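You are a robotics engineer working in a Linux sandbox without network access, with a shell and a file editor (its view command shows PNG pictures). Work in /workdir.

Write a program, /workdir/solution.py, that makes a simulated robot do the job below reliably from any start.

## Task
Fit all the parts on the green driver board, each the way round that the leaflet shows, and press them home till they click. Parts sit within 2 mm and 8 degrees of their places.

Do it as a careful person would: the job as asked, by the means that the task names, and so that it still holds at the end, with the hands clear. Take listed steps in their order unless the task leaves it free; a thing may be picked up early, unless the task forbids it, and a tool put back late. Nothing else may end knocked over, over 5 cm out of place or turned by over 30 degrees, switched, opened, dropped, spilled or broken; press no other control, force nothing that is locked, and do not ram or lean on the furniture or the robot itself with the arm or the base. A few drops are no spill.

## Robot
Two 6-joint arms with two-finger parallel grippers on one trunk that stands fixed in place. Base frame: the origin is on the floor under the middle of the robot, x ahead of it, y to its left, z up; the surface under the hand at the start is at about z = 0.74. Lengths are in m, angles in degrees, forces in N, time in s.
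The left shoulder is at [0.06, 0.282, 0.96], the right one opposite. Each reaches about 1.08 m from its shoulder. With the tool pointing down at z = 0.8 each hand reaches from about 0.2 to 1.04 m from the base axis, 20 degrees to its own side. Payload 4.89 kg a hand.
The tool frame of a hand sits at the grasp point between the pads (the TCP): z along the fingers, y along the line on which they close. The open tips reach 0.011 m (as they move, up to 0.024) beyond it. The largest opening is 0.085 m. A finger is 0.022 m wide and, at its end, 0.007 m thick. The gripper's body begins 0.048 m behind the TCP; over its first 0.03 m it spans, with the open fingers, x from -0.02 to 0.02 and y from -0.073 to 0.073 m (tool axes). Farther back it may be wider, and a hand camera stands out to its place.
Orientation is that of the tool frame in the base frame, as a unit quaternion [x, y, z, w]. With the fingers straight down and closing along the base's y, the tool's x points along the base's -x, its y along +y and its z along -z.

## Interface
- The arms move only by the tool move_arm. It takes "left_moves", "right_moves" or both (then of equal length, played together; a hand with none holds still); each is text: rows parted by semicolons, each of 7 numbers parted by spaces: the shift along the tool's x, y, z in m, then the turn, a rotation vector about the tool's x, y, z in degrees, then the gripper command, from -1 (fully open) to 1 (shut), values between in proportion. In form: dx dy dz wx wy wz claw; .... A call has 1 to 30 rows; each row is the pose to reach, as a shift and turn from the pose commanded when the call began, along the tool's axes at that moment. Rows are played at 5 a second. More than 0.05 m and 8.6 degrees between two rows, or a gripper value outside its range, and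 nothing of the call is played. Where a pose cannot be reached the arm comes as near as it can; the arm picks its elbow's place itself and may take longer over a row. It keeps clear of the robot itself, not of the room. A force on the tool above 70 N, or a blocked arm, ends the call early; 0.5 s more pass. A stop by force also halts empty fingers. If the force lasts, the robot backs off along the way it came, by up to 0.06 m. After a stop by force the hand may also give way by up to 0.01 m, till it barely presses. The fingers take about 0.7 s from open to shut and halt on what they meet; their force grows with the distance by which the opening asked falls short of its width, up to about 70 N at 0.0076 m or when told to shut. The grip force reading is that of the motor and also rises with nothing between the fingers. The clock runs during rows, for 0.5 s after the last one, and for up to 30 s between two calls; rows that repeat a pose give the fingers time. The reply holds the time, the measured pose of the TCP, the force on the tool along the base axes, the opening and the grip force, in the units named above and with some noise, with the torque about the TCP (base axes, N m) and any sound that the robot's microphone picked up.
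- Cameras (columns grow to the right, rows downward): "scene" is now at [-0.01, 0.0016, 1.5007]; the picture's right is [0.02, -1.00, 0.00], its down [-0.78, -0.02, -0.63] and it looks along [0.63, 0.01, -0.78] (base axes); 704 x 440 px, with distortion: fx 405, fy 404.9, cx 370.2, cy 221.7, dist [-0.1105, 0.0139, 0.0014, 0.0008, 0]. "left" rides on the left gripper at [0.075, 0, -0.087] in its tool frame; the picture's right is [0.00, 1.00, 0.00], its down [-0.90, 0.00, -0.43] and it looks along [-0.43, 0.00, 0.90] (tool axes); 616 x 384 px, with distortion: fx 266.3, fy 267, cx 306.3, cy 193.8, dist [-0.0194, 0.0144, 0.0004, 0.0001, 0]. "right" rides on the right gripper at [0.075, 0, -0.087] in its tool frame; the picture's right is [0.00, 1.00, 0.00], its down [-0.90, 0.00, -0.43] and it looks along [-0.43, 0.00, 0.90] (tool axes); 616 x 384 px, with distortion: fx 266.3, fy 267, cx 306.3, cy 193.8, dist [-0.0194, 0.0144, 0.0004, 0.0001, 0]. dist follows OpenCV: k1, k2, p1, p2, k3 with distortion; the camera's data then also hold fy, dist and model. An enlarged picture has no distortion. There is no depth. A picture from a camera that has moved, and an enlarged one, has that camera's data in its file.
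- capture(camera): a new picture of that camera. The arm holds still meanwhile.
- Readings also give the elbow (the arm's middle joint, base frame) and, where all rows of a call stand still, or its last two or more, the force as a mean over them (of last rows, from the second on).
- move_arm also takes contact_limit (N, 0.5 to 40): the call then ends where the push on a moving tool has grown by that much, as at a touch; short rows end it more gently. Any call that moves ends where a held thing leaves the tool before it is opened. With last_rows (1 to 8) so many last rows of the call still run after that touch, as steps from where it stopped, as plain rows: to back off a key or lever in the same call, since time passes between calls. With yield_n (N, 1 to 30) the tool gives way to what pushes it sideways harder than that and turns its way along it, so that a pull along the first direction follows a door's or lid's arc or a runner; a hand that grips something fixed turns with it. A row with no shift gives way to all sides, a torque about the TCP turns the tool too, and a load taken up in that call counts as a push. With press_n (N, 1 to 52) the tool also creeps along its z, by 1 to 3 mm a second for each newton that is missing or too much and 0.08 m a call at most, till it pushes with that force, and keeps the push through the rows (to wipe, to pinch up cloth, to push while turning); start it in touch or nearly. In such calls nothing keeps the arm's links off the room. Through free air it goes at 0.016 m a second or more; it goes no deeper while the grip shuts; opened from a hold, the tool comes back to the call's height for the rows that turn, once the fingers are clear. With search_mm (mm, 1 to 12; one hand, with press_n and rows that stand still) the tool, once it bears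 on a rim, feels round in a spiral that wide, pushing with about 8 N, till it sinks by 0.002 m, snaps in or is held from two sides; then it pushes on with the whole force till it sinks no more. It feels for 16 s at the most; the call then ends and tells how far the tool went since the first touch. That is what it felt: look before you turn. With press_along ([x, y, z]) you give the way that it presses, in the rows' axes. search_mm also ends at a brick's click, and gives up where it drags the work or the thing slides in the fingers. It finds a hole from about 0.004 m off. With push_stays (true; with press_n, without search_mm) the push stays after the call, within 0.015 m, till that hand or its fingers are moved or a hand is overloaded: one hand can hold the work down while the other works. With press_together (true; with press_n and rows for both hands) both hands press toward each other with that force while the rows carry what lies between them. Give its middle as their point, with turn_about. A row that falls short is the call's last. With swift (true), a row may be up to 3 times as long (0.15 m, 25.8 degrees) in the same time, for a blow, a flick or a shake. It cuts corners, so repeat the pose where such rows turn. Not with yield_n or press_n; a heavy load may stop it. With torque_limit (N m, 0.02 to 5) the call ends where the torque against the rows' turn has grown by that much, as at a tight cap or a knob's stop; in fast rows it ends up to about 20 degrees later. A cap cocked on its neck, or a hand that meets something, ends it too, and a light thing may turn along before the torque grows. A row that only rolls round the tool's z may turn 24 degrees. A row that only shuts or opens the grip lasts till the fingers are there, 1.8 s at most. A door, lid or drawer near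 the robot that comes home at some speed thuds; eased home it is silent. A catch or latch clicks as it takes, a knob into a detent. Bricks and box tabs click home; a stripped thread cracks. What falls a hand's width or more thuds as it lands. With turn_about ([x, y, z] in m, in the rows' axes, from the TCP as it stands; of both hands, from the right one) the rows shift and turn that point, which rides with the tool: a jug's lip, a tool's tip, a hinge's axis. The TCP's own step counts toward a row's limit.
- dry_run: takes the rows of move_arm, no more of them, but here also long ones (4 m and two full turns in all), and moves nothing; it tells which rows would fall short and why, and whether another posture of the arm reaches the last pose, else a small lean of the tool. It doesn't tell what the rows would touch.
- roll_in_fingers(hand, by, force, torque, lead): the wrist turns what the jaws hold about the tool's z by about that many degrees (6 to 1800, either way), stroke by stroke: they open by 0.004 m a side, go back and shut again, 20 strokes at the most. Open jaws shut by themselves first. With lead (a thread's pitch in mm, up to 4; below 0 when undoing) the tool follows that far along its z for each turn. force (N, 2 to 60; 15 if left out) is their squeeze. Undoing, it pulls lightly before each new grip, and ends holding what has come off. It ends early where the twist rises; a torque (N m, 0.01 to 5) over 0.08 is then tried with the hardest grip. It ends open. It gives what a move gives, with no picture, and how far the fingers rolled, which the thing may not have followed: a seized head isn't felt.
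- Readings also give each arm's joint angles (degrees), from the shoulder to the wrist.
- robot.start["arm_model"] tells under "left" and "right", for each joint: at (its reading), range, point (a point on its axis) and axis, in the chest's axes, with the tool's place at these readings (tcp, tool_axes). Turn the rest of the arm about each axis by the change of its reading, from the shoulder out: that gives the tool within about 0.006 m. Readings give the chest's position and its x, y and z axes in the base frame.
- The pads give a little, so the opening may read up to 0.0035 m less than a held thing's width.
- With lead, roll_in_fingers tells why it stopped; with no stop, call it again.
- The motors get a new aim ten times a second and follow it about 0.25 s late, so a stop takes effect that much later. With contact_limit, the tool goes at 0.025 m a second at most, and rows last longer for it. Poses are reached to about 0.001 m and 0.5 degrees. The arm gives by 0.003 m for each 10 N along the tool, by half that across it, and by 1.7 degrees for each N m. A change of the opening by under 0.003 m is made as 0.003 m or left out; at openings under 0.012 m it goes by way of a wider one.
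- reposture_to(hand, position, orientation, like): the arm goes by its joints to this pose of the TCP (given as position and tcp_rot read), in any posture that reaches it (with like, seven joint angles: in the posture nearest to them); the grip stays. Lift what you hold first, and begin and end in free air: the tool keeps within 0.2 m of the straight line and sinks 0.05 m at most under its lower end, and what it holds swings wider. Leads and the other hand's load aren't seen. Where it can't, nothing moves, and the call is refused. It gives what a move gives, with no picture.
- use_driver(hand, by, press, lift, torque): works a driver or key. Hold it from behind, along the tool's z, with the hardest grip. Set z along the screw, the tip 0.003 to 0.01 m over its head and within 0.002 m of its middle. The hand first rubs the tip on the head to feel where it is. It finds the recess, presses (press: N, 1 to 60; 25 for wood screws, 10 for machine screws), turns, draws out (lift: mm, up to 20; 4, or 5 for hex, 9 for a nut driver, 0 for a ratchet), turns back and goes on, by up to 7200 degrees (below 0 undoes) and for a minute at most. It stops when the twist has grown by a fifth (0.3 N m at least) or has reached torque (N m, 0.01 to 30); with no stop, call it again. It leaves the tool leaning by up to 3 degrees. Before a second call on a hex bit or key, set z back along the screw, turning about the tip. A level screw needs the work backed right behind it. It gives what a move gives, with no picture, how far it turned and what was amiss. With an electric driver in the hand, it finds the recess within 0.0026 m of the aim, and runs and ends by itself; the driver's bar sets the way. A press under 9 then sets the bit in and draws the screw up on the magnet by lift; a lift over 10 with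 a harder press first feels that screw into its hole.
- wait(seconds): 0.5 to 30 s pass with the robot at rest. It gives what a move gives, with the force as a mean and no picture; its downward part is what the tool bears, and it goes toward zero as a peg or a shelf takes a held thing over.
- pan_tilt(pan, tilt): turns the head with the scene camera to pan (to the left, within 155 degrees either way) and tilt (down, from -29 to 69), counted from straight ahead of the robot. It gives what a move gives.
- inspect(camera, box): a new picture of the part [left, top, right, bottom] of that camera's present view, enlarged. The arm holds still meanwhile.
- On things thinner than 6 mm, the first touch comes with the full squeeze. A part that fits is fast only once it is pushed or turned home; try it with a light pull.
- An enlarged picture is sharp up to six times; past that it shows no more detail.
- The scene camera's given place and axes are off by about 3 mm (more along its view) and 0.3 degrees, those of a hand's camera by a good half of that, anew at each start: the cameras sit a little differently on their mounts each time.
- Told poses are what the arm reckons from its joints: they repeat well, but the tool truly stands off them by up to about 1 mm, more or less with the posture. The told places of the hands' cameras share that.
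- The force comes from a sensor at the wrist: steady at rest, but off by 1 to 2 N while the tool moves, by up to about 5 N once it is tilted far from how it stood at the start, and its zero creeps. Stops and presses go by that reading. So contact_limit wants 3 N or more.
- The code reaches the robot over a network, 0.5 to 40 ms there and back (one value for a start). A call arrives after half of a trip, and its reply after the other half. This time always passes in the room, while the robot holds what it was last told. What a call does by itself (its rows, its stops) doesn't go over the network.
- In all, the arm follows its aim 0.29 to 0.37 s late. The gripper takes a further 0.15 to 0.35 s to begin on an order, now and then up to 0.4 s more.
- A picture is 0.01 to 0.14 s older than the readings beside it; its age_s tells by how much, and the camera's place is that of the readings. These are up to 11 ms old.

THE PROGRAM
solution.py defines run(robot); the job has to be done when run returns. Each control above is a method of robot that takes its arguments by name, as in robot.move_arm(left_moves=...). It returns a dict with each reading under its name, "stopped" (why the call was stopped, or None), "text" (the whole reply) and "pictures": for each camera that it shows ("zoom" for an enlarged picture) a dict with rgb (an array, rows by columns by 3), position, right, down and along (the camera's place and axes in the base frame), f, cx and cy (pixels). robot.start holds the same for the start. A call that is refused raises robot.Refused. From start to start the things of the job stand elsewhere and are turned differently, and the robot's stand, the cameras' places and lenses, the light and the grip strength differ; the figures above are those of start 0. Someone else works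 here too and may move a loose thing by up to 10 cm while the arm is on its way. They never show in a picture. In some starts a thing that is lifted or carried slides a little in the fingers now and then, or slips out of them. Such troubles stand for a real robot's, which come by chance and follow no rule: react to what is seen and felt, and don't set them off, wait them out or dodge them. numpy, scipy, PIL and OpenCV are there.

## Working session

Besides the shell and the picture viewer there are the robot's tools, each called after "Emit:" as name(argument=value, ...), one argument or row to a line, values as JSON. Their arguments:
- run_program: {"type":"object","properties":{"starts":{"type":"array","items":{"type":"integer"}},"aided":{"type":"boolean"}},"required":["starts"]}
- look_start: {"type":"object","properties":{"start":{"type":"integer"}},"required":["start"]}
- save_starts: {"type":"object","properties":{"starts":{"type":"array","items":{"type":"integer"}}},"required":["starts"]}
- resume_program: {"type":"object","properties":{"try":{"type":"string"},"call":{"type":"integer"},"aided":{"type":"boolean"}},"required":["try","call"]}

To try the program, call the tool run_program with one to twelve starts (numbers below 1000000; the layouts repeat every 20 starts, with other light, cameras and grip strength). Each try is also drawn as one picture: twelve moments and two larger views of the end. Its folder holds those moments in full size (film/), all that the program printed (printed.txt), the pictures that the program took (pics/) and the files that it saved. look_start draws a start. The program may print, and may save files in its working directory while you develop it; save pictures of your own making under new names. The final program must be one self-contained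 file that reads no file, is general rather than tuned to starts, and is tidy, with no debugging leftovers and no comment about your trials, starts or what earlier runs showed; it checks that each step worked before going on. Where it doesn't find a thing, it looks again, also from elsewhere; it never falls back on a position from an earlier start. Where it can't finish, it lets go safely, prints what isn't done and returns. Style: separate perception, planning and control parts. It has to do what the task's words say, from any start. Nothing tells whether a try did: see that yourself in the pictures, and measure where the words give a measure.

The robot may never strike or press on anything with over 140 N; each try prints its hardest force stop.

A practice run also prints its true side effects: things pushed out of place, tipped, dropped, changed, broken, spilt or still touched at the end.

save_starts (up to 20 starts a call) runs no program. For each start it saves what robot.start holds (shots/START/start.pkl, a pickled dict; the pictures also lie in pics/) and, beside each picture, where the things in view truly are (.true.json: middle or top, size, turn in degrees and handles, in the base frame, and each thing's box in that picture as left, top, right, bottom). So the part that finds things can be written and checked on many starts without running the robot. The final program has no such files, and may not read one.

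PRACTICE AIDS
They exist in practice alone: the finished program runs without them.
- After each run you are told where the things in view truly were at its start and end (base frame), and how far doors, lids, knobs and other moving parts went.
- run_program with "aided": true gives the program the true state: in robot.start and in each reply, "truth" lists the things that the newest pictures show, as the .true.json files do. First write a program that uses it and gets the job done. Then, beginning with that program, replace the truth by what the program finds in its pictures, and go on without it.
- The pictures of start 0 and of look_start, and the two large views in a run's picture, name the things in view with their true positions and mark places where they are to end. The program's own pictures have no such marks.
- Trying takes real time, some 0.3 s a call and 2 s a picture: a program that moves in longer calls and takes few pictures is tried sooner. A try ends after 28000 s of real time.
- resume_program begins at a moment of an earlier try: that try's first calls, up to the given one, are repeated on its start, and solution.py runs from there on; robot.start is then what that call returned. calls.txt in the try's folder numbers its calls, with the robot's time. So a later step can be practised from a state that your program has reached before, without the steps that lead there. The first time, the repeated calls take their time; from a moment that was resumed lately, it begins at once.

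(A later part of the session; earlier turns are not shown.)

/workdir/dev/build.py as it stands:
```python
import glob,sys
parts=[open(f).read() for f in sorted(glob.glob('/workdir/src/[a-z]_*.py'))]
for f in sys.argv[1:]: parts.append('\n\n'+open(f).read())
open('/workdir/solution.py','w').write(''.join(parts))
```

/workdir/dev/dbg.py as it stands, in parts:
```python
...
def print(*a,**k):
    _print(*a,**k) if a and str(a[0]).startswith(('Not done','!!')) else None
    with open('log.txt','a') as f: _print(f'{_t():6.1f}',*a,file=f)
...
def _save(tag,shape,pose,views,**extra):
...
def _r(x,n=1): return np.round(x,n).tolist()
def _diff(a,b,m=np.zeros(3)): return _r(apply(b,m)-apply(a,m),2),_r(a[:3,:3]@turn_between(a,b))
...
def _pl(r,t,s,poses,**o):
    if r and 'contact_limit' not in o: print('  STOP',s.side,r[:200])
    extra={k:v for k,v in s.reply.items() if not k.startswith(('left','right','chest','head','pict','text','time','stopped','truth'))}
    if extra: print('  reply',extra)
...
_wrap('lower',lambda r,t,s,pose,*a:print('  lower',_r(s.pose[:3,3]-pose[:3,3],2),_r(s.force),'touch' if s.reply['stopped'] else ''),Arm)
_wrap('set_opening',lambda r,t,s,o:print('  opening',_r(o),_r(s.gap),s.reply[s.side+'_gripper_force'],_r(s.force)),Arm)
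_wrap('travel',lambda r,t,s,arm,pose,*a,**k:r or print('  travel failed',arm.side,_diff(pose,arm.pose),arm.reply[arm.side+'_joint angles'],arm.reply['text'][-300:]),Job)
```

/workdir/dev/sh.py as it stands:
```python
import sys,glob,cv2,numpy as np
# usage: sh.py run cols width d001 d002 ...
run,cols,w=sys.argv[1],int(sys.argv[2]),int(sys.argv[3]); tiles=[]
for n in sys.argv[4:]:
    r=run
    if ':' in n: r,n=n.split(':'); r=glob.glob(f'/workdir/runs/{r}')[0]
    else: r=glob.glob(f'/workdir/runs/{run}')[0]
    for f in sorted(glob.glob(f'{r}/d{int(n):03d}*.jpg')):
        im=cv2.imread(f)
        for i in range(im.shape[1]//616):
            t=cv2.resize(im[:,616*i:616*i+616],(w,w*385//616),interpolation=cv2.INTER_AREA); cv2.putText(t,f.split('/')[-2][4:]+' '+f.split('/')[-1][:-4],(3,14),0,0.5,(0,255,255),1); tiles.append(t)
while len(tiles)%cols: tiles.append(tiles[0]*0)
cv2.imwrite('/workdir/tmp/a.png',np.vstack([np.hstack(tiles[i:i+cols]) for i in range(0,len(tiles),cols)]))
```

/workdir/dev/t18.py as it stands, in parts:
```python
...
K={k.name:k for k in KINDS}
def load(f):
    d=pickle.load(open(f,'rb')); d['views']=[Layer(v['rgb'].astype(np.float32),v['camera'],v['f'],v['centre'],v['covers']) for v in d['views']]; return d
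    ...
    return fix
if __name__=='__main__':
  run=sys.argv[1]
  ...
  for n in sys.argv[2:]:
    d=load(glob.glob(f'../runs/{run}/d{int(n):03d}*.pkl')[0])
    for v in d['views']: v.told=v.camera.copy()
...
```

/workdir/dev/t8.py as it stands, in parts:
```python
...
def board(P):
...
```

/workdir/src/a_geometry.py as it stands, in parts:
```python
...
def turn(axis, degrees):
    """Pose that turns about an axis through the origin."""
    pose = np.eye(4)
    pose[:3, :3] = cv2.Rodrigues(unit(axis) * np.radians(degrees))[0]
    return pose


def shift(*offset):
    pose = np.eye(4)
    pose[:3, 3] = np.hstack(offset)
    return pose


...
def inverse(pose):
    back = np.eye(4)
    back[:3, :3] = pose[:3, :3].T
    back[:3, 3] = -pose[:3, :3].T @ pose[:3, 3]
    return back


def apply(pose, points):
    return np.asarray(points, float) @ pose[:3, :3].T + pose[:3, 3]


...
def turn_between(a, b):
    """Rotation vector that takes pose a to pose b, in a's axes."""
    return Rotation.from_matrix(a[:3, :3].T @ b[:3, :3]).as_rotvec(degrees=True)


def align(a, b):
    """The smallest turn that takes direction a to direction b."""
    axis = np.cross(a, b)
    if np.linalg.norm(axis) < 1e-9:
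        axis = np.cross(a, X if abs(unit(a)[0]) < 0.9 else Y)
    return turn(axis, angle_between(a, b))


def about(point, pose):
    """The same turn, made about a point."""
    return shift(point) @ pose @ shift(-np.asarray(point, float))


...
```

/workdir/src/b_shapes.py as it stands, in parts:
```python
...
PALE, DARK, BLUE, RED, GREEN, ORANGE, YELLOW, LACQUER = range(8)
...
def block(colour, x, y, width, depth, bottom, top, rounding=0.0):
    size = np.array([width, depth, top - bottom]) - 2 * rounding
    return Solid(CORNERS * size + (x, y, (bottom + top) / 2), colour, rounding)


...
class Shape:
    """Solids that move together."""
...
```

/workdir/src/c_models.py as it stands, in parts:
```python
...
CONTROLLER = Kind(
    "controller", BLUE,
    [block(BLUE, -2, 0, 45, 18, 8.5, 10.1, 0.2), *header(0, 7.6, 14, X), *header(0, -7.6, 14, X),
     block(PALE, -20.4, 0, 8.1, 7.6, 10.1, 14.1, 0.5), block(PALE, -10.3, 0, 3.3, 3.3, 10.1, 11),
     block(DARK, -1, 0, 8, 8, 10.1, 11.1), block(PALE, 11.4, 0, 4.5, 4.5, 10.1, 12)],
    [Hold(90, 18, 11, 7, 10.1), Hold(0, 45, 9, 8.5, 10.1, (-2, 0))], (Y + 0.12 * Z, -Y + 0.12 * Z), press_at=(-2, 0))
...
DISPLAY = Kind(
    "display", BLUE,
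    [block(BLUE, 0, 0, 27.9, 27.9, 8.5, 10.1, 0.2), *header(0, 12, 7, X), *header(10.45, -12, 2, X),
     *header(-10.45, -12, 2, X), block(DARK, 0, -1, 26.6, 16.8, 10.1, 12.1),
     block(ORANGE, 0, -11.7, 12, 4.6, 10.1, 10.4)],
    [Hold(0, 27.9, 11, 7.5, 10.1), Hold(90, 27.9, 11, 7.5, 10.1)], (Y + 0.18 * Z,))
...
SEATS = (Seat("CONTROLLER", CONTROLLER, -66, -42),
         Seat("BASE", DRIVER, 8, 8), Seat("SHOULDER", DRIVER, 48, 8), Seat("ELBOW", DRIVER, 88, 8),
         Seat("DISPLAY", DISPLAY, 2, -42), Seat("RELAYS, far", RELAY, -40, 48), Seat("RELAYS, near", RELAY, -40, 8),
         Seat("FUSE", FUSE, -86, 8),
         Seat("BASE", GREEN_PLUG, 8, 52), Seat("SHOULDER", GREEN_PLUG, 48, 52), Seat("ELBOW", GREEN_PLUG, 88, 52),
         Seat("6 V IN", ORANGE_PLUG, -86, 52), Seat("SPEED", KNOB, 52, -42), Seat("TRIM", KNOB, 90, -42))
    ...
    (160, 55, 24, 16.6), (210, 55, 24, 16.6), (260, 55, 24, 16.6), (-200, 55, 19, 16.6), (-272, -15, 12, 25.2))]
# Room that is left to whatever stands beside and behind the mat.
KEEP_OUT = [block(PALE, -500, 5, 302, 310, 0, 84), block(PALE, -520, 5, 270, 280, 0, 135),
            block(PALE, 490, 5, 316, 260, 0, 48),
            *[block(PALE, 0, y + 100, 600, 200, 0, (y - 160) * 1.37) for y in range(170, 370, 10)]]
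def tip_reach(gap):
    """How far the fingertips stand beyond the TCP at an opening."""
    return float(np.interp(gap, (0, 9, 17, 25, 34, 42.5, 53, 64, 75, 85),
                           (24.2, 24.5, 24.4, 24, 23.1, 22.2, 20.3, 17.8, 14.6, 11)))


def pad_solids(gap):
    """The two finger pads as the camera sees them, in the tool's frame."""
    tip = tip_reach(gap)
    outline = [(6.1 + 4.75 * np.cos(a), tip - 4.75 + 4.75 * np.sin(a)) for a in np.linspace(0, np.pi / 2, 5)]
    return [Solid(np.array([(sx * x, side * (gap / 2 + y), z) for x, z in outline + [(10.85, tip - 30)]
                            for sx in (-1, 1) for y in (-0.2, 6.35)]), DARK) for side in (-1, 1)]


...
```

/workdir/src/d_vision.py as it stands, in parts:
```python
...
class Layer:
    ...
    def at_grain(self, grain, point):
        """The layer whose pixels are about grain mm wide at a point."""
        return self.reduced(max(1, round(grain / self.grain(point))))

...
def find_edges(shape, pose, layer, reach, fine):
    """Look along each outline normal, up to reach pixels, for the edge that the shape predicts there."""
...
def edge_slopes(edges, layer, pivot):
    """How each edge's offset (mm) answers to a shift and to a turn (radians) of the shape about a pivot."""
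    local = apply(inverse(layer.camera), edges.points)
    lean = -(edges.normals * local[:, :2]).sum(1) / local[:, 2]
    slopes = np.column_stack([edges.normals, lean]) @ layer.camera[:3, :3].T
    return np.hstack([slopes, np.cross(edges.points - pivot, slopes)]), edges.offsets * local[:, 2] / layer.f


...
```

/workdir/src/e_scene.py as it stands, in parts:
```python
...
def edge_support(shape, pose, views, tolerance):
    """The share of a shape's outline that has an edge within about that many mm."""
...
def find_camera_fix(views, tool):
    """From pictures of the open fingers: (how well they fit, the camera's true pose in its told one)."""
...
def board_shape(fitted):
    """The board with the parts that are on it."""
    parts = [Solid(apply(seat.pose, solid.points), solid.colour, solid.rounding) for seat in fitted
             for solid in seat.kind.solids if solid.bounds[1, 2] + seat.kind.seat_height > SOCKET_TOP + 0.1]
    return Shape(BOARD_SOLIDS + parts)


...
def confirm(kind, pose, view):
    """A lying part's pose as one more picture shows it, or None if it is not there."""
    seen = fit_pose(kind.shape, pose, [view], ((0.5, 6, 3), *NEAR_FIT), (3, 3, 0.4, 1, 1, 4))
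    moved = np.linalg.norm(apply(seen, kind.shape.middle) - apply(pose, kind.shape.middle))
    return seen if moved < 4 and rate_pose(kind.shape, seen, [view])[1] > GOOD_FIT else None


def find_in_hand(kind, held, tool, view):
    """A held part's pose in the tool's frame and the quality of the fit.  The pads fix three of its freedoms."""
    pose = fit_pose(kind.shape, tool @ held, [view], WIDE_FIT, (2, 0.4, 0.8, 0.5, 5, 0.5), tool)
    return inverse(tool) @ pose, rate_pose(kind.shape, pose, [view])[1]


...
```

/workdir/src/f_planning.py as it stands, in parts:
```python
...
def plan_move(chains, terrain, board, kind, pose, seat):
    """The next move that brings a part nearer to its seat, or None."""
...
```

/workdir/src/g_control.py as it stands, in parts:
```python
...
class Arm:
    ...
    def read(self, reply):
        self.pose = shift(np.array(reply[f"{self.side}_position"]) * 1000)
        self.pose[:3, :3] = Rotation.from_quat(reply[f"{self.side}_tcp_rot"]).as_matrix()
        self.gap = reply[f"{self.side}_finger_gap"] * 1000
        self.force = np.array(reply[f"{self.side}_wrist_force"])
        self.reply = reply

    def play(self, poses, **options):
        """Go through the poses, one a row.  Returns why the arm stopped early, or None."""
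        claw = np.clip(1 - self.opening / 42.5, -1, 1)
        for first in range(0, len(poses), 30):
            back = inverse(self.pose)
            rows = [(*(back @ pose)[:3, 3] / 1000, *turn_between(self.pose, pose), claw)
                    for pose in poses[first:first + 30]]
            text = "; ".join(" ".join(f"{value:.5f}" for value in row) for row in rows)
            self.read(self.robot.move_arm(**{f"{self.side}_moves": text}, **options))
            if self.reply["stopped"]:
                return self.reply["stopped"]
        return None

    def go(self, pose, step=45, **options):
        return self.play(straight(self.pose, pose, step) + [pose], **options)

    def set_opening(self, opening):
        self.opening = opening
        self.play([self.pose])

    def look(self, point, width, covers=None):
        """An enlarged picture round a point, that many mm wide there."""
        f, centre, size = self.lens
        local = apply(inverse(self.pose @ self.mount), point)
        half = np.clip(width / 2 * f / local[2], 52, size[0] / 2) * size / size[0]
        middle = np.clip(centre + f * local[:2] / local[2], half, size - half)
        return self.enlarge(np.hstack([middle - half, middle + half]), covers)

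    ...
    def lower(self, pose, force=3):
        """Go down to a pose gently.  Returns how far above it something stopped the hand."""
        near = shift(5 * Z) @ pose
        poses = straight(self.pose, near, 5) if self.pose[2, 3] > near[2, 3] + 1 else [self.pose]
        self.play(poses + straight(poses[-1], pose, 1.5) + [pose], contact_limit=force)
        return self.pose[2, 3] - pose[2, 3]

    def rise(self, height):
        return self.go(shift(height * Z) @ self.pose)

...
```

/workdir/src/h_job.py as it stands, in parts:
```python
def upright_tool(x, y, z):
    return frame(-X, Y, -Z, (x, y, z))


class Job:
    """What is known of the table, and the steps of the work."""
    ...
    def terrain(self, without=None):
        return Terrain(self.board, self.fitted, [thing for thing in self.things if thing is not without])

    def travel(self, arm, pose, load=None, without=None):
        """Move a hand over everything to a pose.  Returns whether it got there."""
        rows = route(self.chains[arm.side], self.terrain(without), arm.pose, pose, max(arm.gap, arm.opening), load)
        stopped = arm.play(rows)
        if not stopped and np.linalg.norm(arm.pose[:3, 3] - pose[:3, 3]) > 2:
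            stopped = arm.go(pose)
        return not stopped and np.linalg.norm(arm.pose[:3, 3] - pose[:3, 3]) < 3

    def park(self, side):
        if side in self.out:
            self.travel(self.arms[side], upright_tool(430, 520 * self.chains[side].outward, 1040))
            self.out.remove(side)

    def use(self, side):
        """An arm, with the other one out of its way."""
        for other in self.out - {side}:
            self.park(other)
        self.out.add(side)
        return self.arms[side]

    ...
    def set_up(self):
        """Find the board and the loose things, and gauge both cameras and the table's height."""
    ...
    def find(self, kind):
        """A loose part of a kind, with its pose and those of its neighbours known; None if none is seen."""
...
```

```bash
cd /workdir/dev; cat > t19.py <<'E'
from t18 import *
def bundle2(items,fixslack,fslack,stages=((0.7,7,4),(0.35,5,3),(0.12,5,4)),fix=np.eye(4)):
    n=len(items); N=6*n+7; fs=1.0
    scale=np.array([1]*3+[np.pi/180]*3)
    stiff=np.diag(np.hstack([1/(np.array(it[3])*scale)**2 for it in items]+[1/(np.array(fixslack)*scale)**2,[1/fslack**2]])); moved=np.zeros(N)
    def setv(v):
        for k,l in v._reduced.items(): l.camera=v.told@fix; l.f=v.f0*fs/k
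    for grain,reach,rounds in stages:
        for _ in range(rounds):
            S,O,W=[],[],[]
            for i,(shape,pose,views,_) in enumerate(items):
                c=apply(pose,shape.middle)
                for v in views:
                    l=v.at_grain(grain,c); setv(v)
                    e=find_edges(shape,pose,l,reach,grain<0.3)
                    if e is None: continue
                    s,o=edge_slopes(e,l,c); sc,_=edge_slopes(e,l,l.camera[:3,3])
                    row=np.zeros((len(o),N)); row[:,6*i:6*i+6]=s; row[:,-7:-1]=-sc@np.kron(np.eye(2),l.camera[:3,:3])
                    loc=apply(inverse(l.camera),e.points); row[:,-1]=(e.normals*loc[:,:2]).sum(1)
                    S.append(row);O.append(o);W.append(e.strengths*min(1,(grain/l.grain(c))**2*1.5))
            S,O,W=np.vstack(S),np.hstack(O),np.hstack(W); step=np.zeros(N)
            for spread in grain*np.array([reach,reach/2,2,1.5]):
                t=W/(1+((O-S@step)/spread)**2)/(6*grain)**2
                step=np.linalg.solve(S.T@(S*t[:,None])+stiff,S.T@(O*t)-stiff@moved)
            moved+=step
            for i,it in enumerate(items):
                s=step[6*i:6*i+6]; it[1]=shift(s[:3])@about(apply(it[1],it[0].middle),turn(s[3:],np.degrees(np.linalg.norm(s[3:]))))@it[1]
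            s=step[-7:-1]; fix=fix@shift(s[:3])@turn(s[3:],np.degrees(np.linalg.norm(s[3:]))); fs*=1+step[-1]
    for it in items:
        for v in it[2]: setv(v)
    return fix,fs
if __name__=='__main__':
  run=sys.argv[1]
  for fslack in (1e-5,0.05):
    L=lambda n:load(glob.glob(f'../runs/{run}/d{int(n):03d}*.pkl')[0])
    d=L(sys.argv[2]); _,fix0=find_camera_fix(d['views'],d['tool'])
    for v in d['views']: v.told=v.camera.copy(); v.f0=v.f
    items=[[Shape(pad_solids(85.1)),d['tool'],d['views'],(.05,.05,.05,.01,.01,.01)]]
    for n in sys.argv[3:]:
        d=L(n)
        for v in d['views']: v.told=v.camera@inverse(fix0); v.f0=v.f
        if 'kind' in d: items.append([K[d['kind']].shape,d['pose'],d['views'],(20,20,20,40,40,40)])
        else: items.append([board_shape([SEATS[i] for i in d['fitted']]),d['pose'],d['views'],(5,5,5,.1,.1,1)])
    fix,fs=bundle2(items,(4,4,6,1,1,1),fslack,fix=fix0); print('fix0',fix0[:3,3].round(2),'fix',fix[:3,3].round(2),turn_between(np.eye(4),fix).round(2),'f',round(fs,4))
    for it in items: print('  ',(apply(it[1],it[0].middle) if len(it[2])>1 else it[1][:3,3]).round(1),it[1][2,:3].round(2),round(edge_support(it[0],it[1],it[2],0.2),2))
E
python t19.py 010_start8 3 5 8 9 10 46 39 49; python t19.py 010_start8 4 22 26 50 54 25 33 
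```

```text
fix0 [-1.55  1.99 -6.06] fix [-3.99  3.64 -6.52] [ 0.84  1.03 -0.12] f 1.0
   [445.3 105.  789.7] [-0.  0. -1.] 0.65
   [563.2 233.3 755.3] [-0.02 -0.03  1.  ] 0.65
   [594.3 397.4 754. ] [-0.02  0.02  1.  ] 0.64
   [799.8 390.9 756.4] [-1.    0.01 -0.01] 0.74
   [800.6 278.1 755.9] [ 1.    0.   -0.01] 0.73
   [786.1 334.7 750.5] [0.   1.   0.05] 0.64
   [710.2 104.8 740.4] [-0.  0.  1.] 0.43
   [711.8 104.7 740.1] [0. 0. 1.] 0.3
fix0 [-1.55  1.99 -6.06] fix [-4.02  2.75 -2.95] [ 0.42  1.06 -0.12] f 0.9728
   [445.3 105.  789.7] [-0.  0. -1.] 0.66
   [563.2 233.3 756.5] [-0.02 -0.02  1.  ] 0.66
   [594.3 397.4 755.3] [-0.01  0.01  1.  ] 0.67
   [799.9 391.  757.6] [-1.    0.01 -0.  ] 0.76
   [800.6 278.1 757.1] [ 1.   -0.   -0.01] 0.73
   [786.1 334.7 751.9] [0.   1.   0.05] 0.61
   [710.1 104.8 741.3] [-0.  0.  1.] 0.43
   [711.9 104.6 740.1] [0. 0. 1.] 0.47
fix0 [-1.36 -0.89  2.21] fix [-3.21 -1.38  2.44] [-0.26  0.74 -0.35] f 1.0
   [ 443.6 -104.3  788.7] [ 0.  0. -1.] 0.73
   [695.2 -55.2 758.3] [ 0.01 -0.    1.  ] 0.62
   [ 857.9 -161.3  754.9] [ 0.96  0.01 -0.27] 0.74
   [ 727.7 -136.7  753.5] [-0.01  1.   -0.01] 0.49
   [ 813.3 -106.2  753.3] [ 0.01  1.   -0.  ] 0.68
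   [710.9 104.5 738.4] [-0. -0.  1.] 0.57
   [710.9 104.8 738.7] [-0.  0.  1.] 0.57
fix0 [-1.36 -0.89  2.21] fix [-3.23 -1.11  1.01] [-0.12  0.73 -0.35] f 1.0115
   [ 443.6 -104.3  788.7] [ 0.  0. -1.] 0.73
   [695.3 -55.2 757.9] [ 0.01 -0.    1.  ] 0.61
   [ 857.9 -161.3  754.4] [ 0.96  0.01 -0.27] 0.74
   [ 727.7 -136.7  753. ] [-0.01  1.   -0.01] 0.5
   [ 813.2 -106.2  752.9] [ 0.01  1.   -0.  ] 0.7
   [710.9 104.5 738. ] [-0. -0.  1.] 0.57
   [710.9 104.8 738.4] [-0.  0.  1.] 0.55
```

```bash
cd /workdir; python dev/sh.py 010_start0 3 500 8 9 10 18 19 20 25 26 41 42 53
```

```text
(no output)
```

View /workdir/tmp/a.png

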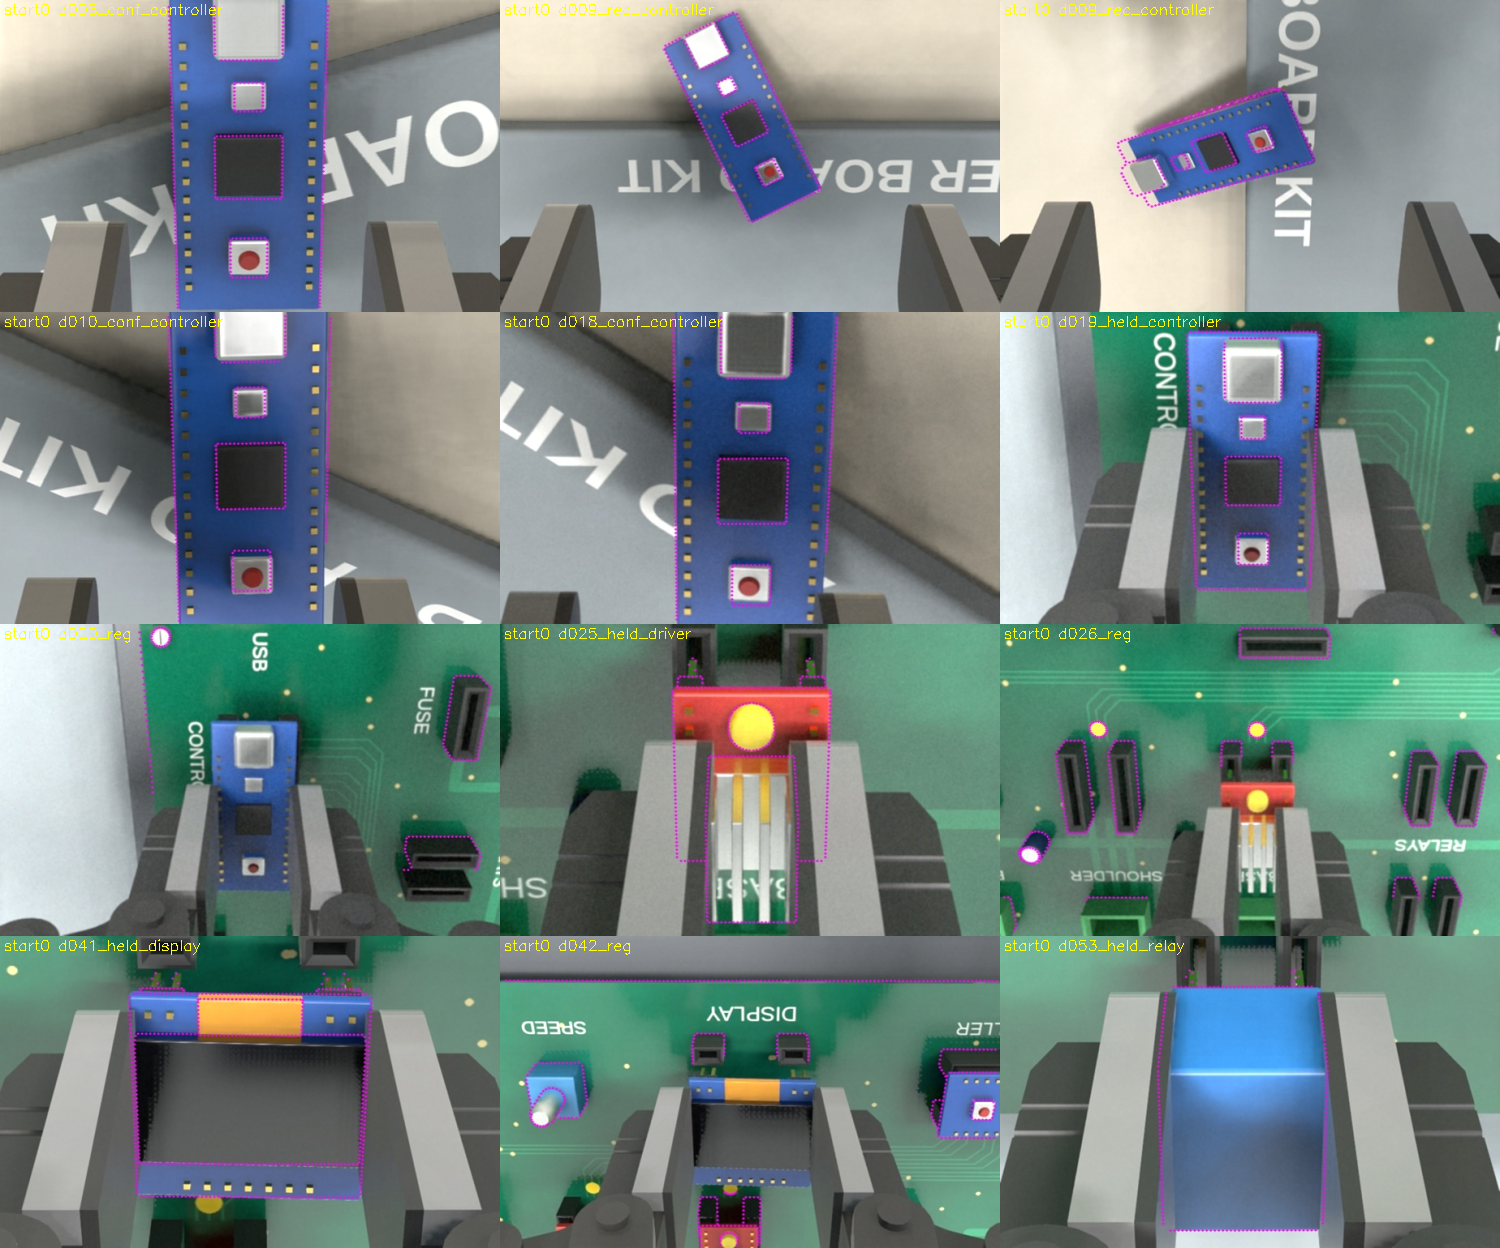

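```bash
cd /workdir; python - <<'E'
import re
p='src/c_models.py'; s=open(p).read()
s=s.replace("""# Room that is left to whatever stands beside and behind the mat.
KEEP_OUT = [block(PALE, -500, 5, 302, 310, 0, 84), block(PALE, -520, 5, 270, 280, 0, 135),
            block(PALE, 490, 5, 316, 260, 0, 48),""","""# Room that is left to whatever stands beside and behind the mat, and to the wall on the right.
WALL = 665
KEEP_OUT = [block(PALE, -500, 5, 302, 310, 0, 84), block(PALE, -520, 5, 270, 280, 0, 135),
            block(PALE, 490, 5, 316, 260, 0, 48), block(PALE, WALL + 150, 0, 300, 1500, 0, 1000),""")
open(p,'w').write(s)
p='src/h_job.py'; s=open(p).read()
s=s.replace("upright_tool(430, 520 * self.chains[side].outward, 1040)","upright_tool(370, 500 if side == 'left' else -370, 1100)")
open(p,'w').write(s)
p='dev/dbg.py'; s=open(p).read()
s=s.replace("'stopped','truth'))}","'stopped','truth','stops so','hardest'))}")
open(p,'w').write(s)
E
cat > dev/x2.py <<'E'
def truth(job,name):
    r=job.arms['left'].robot.capture(camera=job.last)
    return [(t.get('middle'),t.get('turn')) for t in r['truth'] if name in str(t.get('name',''))] if isinstance(r['truth'],list) else str(r['truth'])[:300]
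def run(robot):
    job=Job(robot); job.set_up()
    c=job.board[:3,3]+(0,0,36)
    for side in ('right','left'):
        arm=job.use(side); arm.opening=85; ch=job.chains[side]; views=[]; tools=[]
        for roll,tilt in ((150,0),(90,0),(30,0),(-30,0),(-90,0),(-150,0),(0,40),(0,-35)):
            tool=ch.tool(c+(0,0,95),-Z,roll)
            if tilt: tool=about(c,turn(Y,tilt))@upright_tool(*c+(0,0,95))
            job.travel(arm,tool@shift(-15,0,0))
            views.append(arm.look(c,230)); tools.append(arm.pose)
        _save('cal_'+side,None,None,views,tools=tools,board=job.board,fix=arm.camera_fix)
    arm=job.use('left')
    base=upright_tool(*c+(0,0,80)); job.travel(arm,base)
    rng=np.random.default_rng(0)
    for i in range(5):
        t=shift(rng.normal(0,[2,2,5]))@base; out=[]
        for k in range(3):
            arm.go(t); out.append(_diff(t,arm.pose))
        arm.play([arm.pose]); out.append(_diff(t,arm.pose))
        print('move',out)
    for kind,seat in ((CONTROLLER,SEATS[0]),(DISPLAY,SEATS[4])):
        thing=job.find(kind)
        move=plan_move(job.chains,job.terrain(thing),job.board,kind,thing.pose,seat)
        print('tip z in part',apply(move.grip,(0,0,tip_reach(move.hold.width))))
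        if thing.pose[2,2]<0.99: continue
        arm=job.use(move.side); job.last=move.side; w=move.hold.width
        pose=about(thing.middle,align(thing.pose[:3,2],Z))@thing.pose
        pose[2,3]=job.board[2,3]+(8 if pose[2,3]-job.board[2,3]>4 else 0)
        for tipz,short in ((2,3),(2,99),(4.5,3),(4.5,99),(6.5,1.5),(6.5,3),(6.5,99),(8,3),(8,99)):
            grip=move.grip.copy(); grip[:3,:3]=np.round(grip[:3,:3]); grip[2,3]=tipz+tip_reach(w)
            arm.opening=w+6
            job.travel(arm,shift(28*Z)@pose@grip)
            seen=confirm(kind,pose,arm.look(apply(pose,kind.shape.middle),80))
            if seen is None: break
            z=pose[2,3]; pose=about(apply(seen,kind.shape.middle),align(seen[:3,2],Z))@seen; pose[2,3]=z
            arm.lower(pose@grip); arm.go(pose@grip)
            arm.set_opening(max(0,w-short)); g=arm.gap; f=arm.force; st=arm.reply['stopped']; at=arm.pose
            arm.rise(6); g2=arm.gap
            held,q=find_in_hand(kind,inverse(grip),arm.pose,arm.look(apply(pose,kind.shape.middle),80,()))
            print('TRY',kind.name,tipz,short,'gap',_r(g),_r(g2),'F',_r(f),arm.reply[arm.side+'_gripper_force'],st and st[:90])
            arm.lower(shift(-0.3*Z)@at); arm.set_opening(w+6); arm.rise(28)
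E
cd dev; python build.py dbg.py x2.py
```

```text
(no output)
```

Emit:
run_program(
  starts=[8,2,3,5],
)

```text
start 8: the program crashed; ended at 54 s after 40 calls; force stops 0; side effects: none; picture: runs/011_start8/film.png
truly, at the start (base frame, m): controller module middle [0.564, 0.233, 0.755], turned -115.0 degrees; red driver module middle [0.695, -0.055, 0.759], turned -90.0 degrees; red driver module middle [0.857, -0.161, 0.755], turned 118.0 degrees; display module middle [0.595, 0.397, 0.754], turned -15.0 degrees; blue relay middle [0.801, 0.278, 0.756], turned 59.0 degrees; blue relay middle [0.801, 0.391, 0.756], turned 172.0 degrees; yellow blade fuse middle [0.786, 0.334, 0.75], turned -48.0 degrees; green terminal plug middle [0.812, -0.106, 0.754], turned 96.0 degrees; green terminal plug middle [0.82, 0.084, 0.754], turned 79.0 degrees; green terminal plug middle [0.726, -0.137, 0.754], turned 161.0 degrees; orange terminal plug middle [0.834, 0.288, 0.753], turned -16.0 degrees; black knob middle [0.602, 0.032, 0.755], turned 42.0 degrees; black knob middle [0.609, -0.111, 0.755], turned -166.0 degrees; folded teal t-shirt middle [0.715, -0.337, 0.771], turned -89.0 degrees; folded teal t-shirt middle [0.718, -0.333, 0.75], turned -91.0 degrees; green driver board middle [0.71, 0.105, 0.767], turned -90.0 degrees
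truly, at the end (base frame, m): controller module middle [0.564, 0.233, 0.755], turned -115.0 degrees; red driver module middle [0.695, -0.055, 0.759], turned -90.0 degrees; red driver module middle [0.837, 0.163, 0.755], turned 161.0 degrees; red driver module middle [0.857, -0.161, 0.755], turned 118.0 degrees; display module middle [0.595, 0.397, 0.754], turned -15.0 degrees; blue relay middle [0.801, 0.278, 0.756], turned 59.0 degrees; blue relay middle [0.801, 0.391, 0.756], turned 172.0 degrees; yellow blade fuse middle [0.786, 0.334, 0.75], turned -48.0 degrees; green terminal plug middle [0.812, -0.106, 0.754], turned 96.0 degrees; green terminal plug middle [0.82, 0.084, 0.754], turned 79.0 degrees; green terminal plug middle [0.726, -0.137, 0.754], turned 161.0 degrees; orange terminal plug middle [0.834, 0.288, 0.753], turned -16.0 degrees; black knob middle [0.602, 0.032, 0.755], turned 42.0 degrees; black knob middle [0.609, -0.111, 0.755], turned -166.0 degrees; green driver board middle [0.71, 0.105, 0.767], turned -90.0 degrees; grey work board middle [0.71, 0.105, 0.747], turned -90.0 degrees
Traceback (most recent call last):
  File "solution.py", line 1522, in run
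    job.travel(arm,tool@shift(-15,0,0))
    ~~~~~~~~~~^^^^^^^^^^^^^^^^^^^^^^^^^
  File "solution.py", line 1486, in new
    t=_time.process_time(); r=old(*a,**k); after(r,_time.process_time()-t,*a,**k); return r
                              ~~~^^^^^^^^
  File "solution.py", line 1236, in travel
    stopped = arm.play(rows)
  File "solution.py", line 1486, in new
    t=_time.process_time(); r=old(*a,**k); after(r,_time.process_time()-t,*a,**k); return r
                              ~~~^^^^^^^^
  File "solution.py", line 1165, in play
    self.read(self.robot.move_arm(**{f"{self.side}_moves": text}, **options))
              ~~~~~~~~~~~~~~~~~~~^^^^^^^^^^^^^^^^^^^^^^^^^^^^^^^^^^^^^^^^^^^
Refused: row 1 steps farther than a row can; nothing moved

start 2: the program crashed; ended at 55 s after 40 calls; force stops 0; side effects: none; picture: runs/011_start2/film.png
truly, at the start (base frame, m): controller module middle [0.593, 0.151, 0.755], turned -85.0 degrees; red driver module middle [0.653, -0.154, 0.755], turned -21.0 degrees; red driver module middle [0.845, -0.089, 0.755], turned 6.0 degrees; red driver module middle [0.742, -0.2, 0.755], turned 47.0 degrees; display module middle [0.578, 0.343, 0.754], turned -109.0 degrees; blue relay middle [0.729, 0.231, 0.756], turned 24.0 degrees; blue relay middle [0.829, 0.324, 0.756], turned -147.0 degrees; yellow blade fuse middle [0.846, 0.278, 0.75], turned -12.0 degrees; green terminal plug middle [0.727, -0.146, 0.754], turned 66.0 degrees; green terminal plug middle [0.825, -0.034, 0.754], turned -149.0 degrees; green terminal plug middle [0.839, -0.221, 0.754], turned -124.0 degrees; orange terminal plug middle [0.828, 0.048, 0.753], turned -68.0 degrees; black knob middle [0.59, -0.022, 0.755], turned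 -115.0 degrees; black knob middle [0.507, 0.016, 0.747], turned -164.0 degrees; green driver board middle [0.71, 0.055, 0.767], turned -90.0 degrees; teal t-shirt middle [0.705, 0.529, 0.779], its own corners (two of the hem, then the upper outer ends) [[0.7, 0.448, 0.746], [0.682, 0.524, 0.745], [0.803, 0.545, 0.745], [0.632, 0.468, 0.747]], the middle of its top edge [0.758, 0.621, 0.746], 17% lying open
truly, at the end (base frame, m): controller module middle [0.593, 0.151, 0.755], turned -85.0 degrees; red driver module middle [0.653, -0.154, 0.755], turned -21.0 degrees; red driver module middle [0.845, -0.089, 0.755], turned 6.0 degrees; red driver module middle [0.742, -0.2, 0.755], turned 47.0 degrees; display module middle [0.578, 0.343, 0.754], turned -109.0 degrees; blue relay middle [0.729, 0.231, 0.756], turned 24.0 degrees; blue relay middle [0.829, 0.324, 0.756], turned -147.0 degrees; yellow blade fuse middle [0.846, 0.278, 0.75], turned -12.0 degrees; green terminal plug middle [0.727, -0.146, 0.754], turned 66.0 degrees; green terminal plug middle [0.825, -0.034, 0.754], turned -149.0 degrees; green terminal plug middle [0.839, -0.221, 0.754], turned -124.0 degrees; orange terminal plug middle [0.828, 0.048, 0.753], turned -68.0 degrees; black knob middle [0.59, -0.022, 0.755], turned -115.0 degrees; black knob middle [0.507, 0.016, 0.747], turned -164.0 degrees; green driver board middle [0.71, 0.055, 0.767], turned -90.0 degrees; grey work board middle [0.71, 0.055, 0.747], turned -90.0 degrees
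Traceback (most recent call last):
  File "solution.py", line 1522, in run
    job.travel(arm,tool@shift(-15,0,0))
    ~~~~~~~~~~^^^^^^^^^^^^^^^^^^^^^^^^^
  File "solution.py", line 1486, in new
    t=_time.process_time(); r=old(*a,**k); after(r,_time.process_time()-t,*a,**k); return r
                              ~~~^^^^^^^^
  File "solution.py", line 1236, in travel
    stopped = arm.play(rows)
  File "solution.py", line 1486, in new
    t=_time.process_time(); r=old(*a,**k); after(r,_time.process_time()-t,*a,**k); return r
                              ~~~^^^^^^^^
  File "solution.py", line 1165, in play
    self.read(self.robot.move_arm(**{f"{self.side}_moves": text}, **options))
              ~~~~~~~~~~~~~~~~~~~^^^^^^^^^^^^^^^^^^^^^^^^^^^^^^^^^^^^^^^^^^^
Refused: row 1 steps farther than a row can; nothing moved

start 3: the program crashed; ended at 55 s after 40 calls; force stops 0; side effects: none; picture: runs/011_start3/film.png
truly, at the start (base frame, m): controller module middle [0.521, 0.087, 0.755], turned 15.0 degrees; red driver module middle [0.79, 0.05, 0.755], turned -166.0 degrees; red driver module middle [0.776, 0.111, 0.755], turned 60.0 degrees; red driver module middle [0.769, -0.171, 0.755], turned 121.0 degrees; display module middle [0.45, 0.213, 0.746], turned 169.0 degrees; blue relay middle [0.744, 0.263, 0.756], turned 97.0 degrees; blue relay middle [0.791, 0.326, 0.756], turned 53.0 degrees; yellow blade fuse middle [0.718, 0.338, 0.75], turned 76.0 degrees; green terminal plug middle [0.697, 0.271, 0.754], turned 45.0 degrees; green terminal plug middle [0.689, -0.063, 0.754], turned -18.0 degrees; green terminal plug middle [0.604, -0.16, 0.754], turned -122.0 degrees; orange terminal plug middle [0.777, 0.145, 0.753],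 turned -145.0 degrees; black knob middle [0.522, -0.063, 0.755], turned -172.0 degrees; black knob middle [0.393, 0.023, 0.747], turned -2.0 degrees; folded teal t-shirt middle [0.665, -0.337, 0.771], turned -89.0 degrees; folded teal t-shirt middle [0.668, -0.333, 0.75], turned -91.0 degrees
truly, at the end (base frame, m): controller module middle [0.521, 0.087, 0.755], turned 15.0 degrees; red driver module middle [0.79, 0.05, 0.755], turned -166.0 degrees; red driver module middle [0.776, 0.111, 0.755], turned 60.0 degrees; red driver module middle [0.769, -0.171, 0.755], turned 121.0 degrees; display module middle [0.45, 0.213, 0.746], turned 169.0 degrees; blue relay middle [0.744, 0.263, 0.756], turned 97.0 degrees; blue relay middle [0.791, 0.326, 0.756], turned 53.0 degrees; yellow blade fuse middle [0.718, 0.338, 0.75], turned 76.0 degrees; green terminal plug middle [0.697, 0.271, 0.754], turned 45.0 degrees; green terminal plug middle [0.689, -0.063, 0.754], turned -18.0 degrees; green terminal plug middle [0.604, -0.16, 0.754], turned -122.0 degrees; orange terminal plug middle [0.777, 0.145, 0.753], turned -145.0 degrees; black knob middle [0.522, -0.063, 0.755], turned -172.0 degrees; green driver board middle [0.66, 0.105, 0.767], turned -90.0 degrees; grey work board middle [0.66, 0.105, 0.747], turned -90.0 degrees; driver board leaflet middle [0.932, 0.125, 0.873], turned -90.0 degrees
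Traceback (most recent call last):
  File "solution.py", line 1522, in run
    job.travel(arm,tool@shift(-15,0,0))
    ~~~~~~~~~~^^^^^^^^^^^^^^^^^^^^^^^^^
  File "solution.py", line 1486, in new
    t=_time.process_time(); r=old(*a,**k); after(r,_time.process_time()-t,*a,**k); return r
                              ~~~^^^^^^^^
  File "solution.py", line 1236, in travel
    stopped = arm.play(rows)
  File "solution.py", line 1486, in new
    t=_time.process_time(); r=old(*a,**k); after(r,_time.process_time()-t,*a,**k); return r
                              ~~~^^^^^^^^
  File "solution.py", line 1165, in play
    self.read(self.robot.move_arm(**{f"{self.side}_moves": text}, **options))
              ~~~~~~~~~~~~~~~~~~~^^^^^^^^^^^^^^^^^^^^^^^^^^^^^^^^^^^^^^^^^^^
Refused: row 1 steps farther than a row can; nothing moved

start 5: the program crashed; ended at 58 s after 41 calls; force stops 0; side effects: none; picture: runs/011_start5/film.png
truly, at the start (base frame, m): controller module middle [0.529, -0.047, 0.755], turned 153.0 degrees; red driver module middle [0.788, -0.09, 0.755], turned -24.0 degrees; red driver module middle [0.598, -0.175, 0.755], turned 15.0 degrees; red driver module middle [0.687, -0.247, 0.755], turned -73.0 degrees; display module middle [0.556, 0.289, 0.754], turned -46.0 degrees; blue relay middle [0.746, 0.176, 0.756], turned -55.0 degrees; blue relay middle [0.709, 0.292, 0.756], turned -146.0 degrees; yellow blade fuse middle [0.709, 0.253, 0.75], turned -120.0 degrees; green terminal plug middle [0.759, -0.165, 0.754], turned 59.0 degrees; green terminal plug middle [0.713, -0.175, 0.754], turned 66.0 degrees; green terminal plug middle [0.598, -0.268, 0.754], turned -15.0 degrees; orange terminal plug middle [0.77, 0.094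, 0.753], turned -16.0 degrees; black knob middle [0.56, -0.14, 0.755], turned -32.0 degrees; teal t-shirt middle [0.655, 0.479, 0.779], its own corners (two of the hem, then the upper outer ends) [[0.65, 0.399, 0.746], [0.632, 0.474, 0.745], [0.753, 0.496, 0.745], [0.582, 0.418, 0.747]], the middle of its top edge [0.708, 0.571, 0.746], 17% lying open; folded teal t-shirt middle [0.666, -0.437, 0.771], turned -89.0 degrees; white basket middle [0.665, 0.47, 0.78], turned 0.0 degrees
truly, at the end (base frame, m): controller module middle [0.529, -0.047, 0.755], turned 153.0 degrees; red driver module middle [0.788, -0.09, 0.755], turned -24.0 degrees; red driver module middle [0.598, -0.175, 0.755], turned 15.0 degrees; display module middle [0.556, 0.289, 0.754], turned -46.0 degrees; blue relay middle [0.746, 0.176, 0.756], turned -55.0 degrees; blue relay middle [0.709, 0.292, 0.756], turned -146.0 degrees; yellow blade fuse middle [0.709, 0.253, 0.75], turned -120.0 degrees; green terminal plug middle [0.759, -0.165, 0.754], turned 59.0 degrees; green terminal plug middle [0.713, -0.175, 0.754], turned 66.0 degrees; orange terminal plug middle [0.77, 0.094, 0.753], turned -16.0 degrees; black knob middle [0.56, -0.14, 0.755], turned -32.0 degrees; green driver board middle [0.66, 0.005, 0.767], turned -90.0 degrees; grey work board middle [0.66, 0.005, 0.747], turned -90.0 degrees; driver board leaflet middle [0.931, -0.005, 0.873], turned -90.0 degrees; gearbox housing middle [0.605, 0.005, 0.462], turned -90.0 degrees; teal t-shirt middle [0.655, 0.479, 0.779], its own corners (two of the hem, then the upper outer ends) [[0.65, 0.399, 0.746], [0.632, 0.474, 0.745], [0.753, 0.496, 0.745], [0.582, 0.418, 0.747]], the middle of its top edge [0.708, 0.571, 0.746],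 17% lying open
Traceback (most recent call last):
  File "solution.py", line 1522, in run
    job.travel(arm,tool@shift(-15,0,0))
    ~~~~~~~~~~^^^^^^^^^^^^^^^^^^^^^^^^^
  File "solution.py", line 1486, in new
    t=_time.process_time(); r=old(*a,**k); after(r,_time.process_time()-t,*a,**k); return r
                              ~~~^^^^^^^^
  File "solution.py", line 1236, in travel
    stopped = arm.play(rows)
  File "solution.py", line 1486, in new
    t=_time.process_time(); r=old(*a,**k); after(r,_time.process_time()-t,*a,**k); return r
                              ~~~^^^^^^^^
  File "solution.py", line 1165, in play
    self.read(self.robot.move_arm(**{f"{self.side}_moves": text}, **options))
              ~~~~~~~~~~~~~~~~~~~^^^^^^^^^^^^^^^^^^^^^^^^^^^^^^^^^^^^^^^^^^^
Refused: row 1 steps farther than a row can; nothing moved
```

```bash
cd /workdir; python - <<'E'
p='src/g_control.py'; s=open(p).read()
s=s.replace("""        for first in range(0, len(poses), 30):
            back = inverse(self.pose)
            rows = [(*(back @ pose)[:3, 3] / 1000, *turn_between(self.pose, pose), claw)
                    for pose in poses[first:first + 30]]
""","""        for first in range(0, len(poses), 30):
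            start = poses[first - 1] if first else self.pose
            rows = [(*(inverse(start) @ pose)[:3, 3] / 1000, *turn_between(start, pose), claw)
                    for pose in poses[first:first + 30]]
""")
open(p,'w').write(s)
p='dev/build.py'; s=open(p).read()
s=s.replace("open('/workdir/solution.py'","""if len(sys.argv)>1: parts.append('''
_run=run
def run(robot):
    try: _run(robot)
    except Exception:
        import traceback; print('CRASH',traceback.format_exc()); print('!! crash',traceback.format_exc()[-200:])
''')
open('/workdir/solution.py'""")
open(p,'w').write(s)
E
cd dev; python build.py dbg.py x2.py
```

```text
(no output)
```

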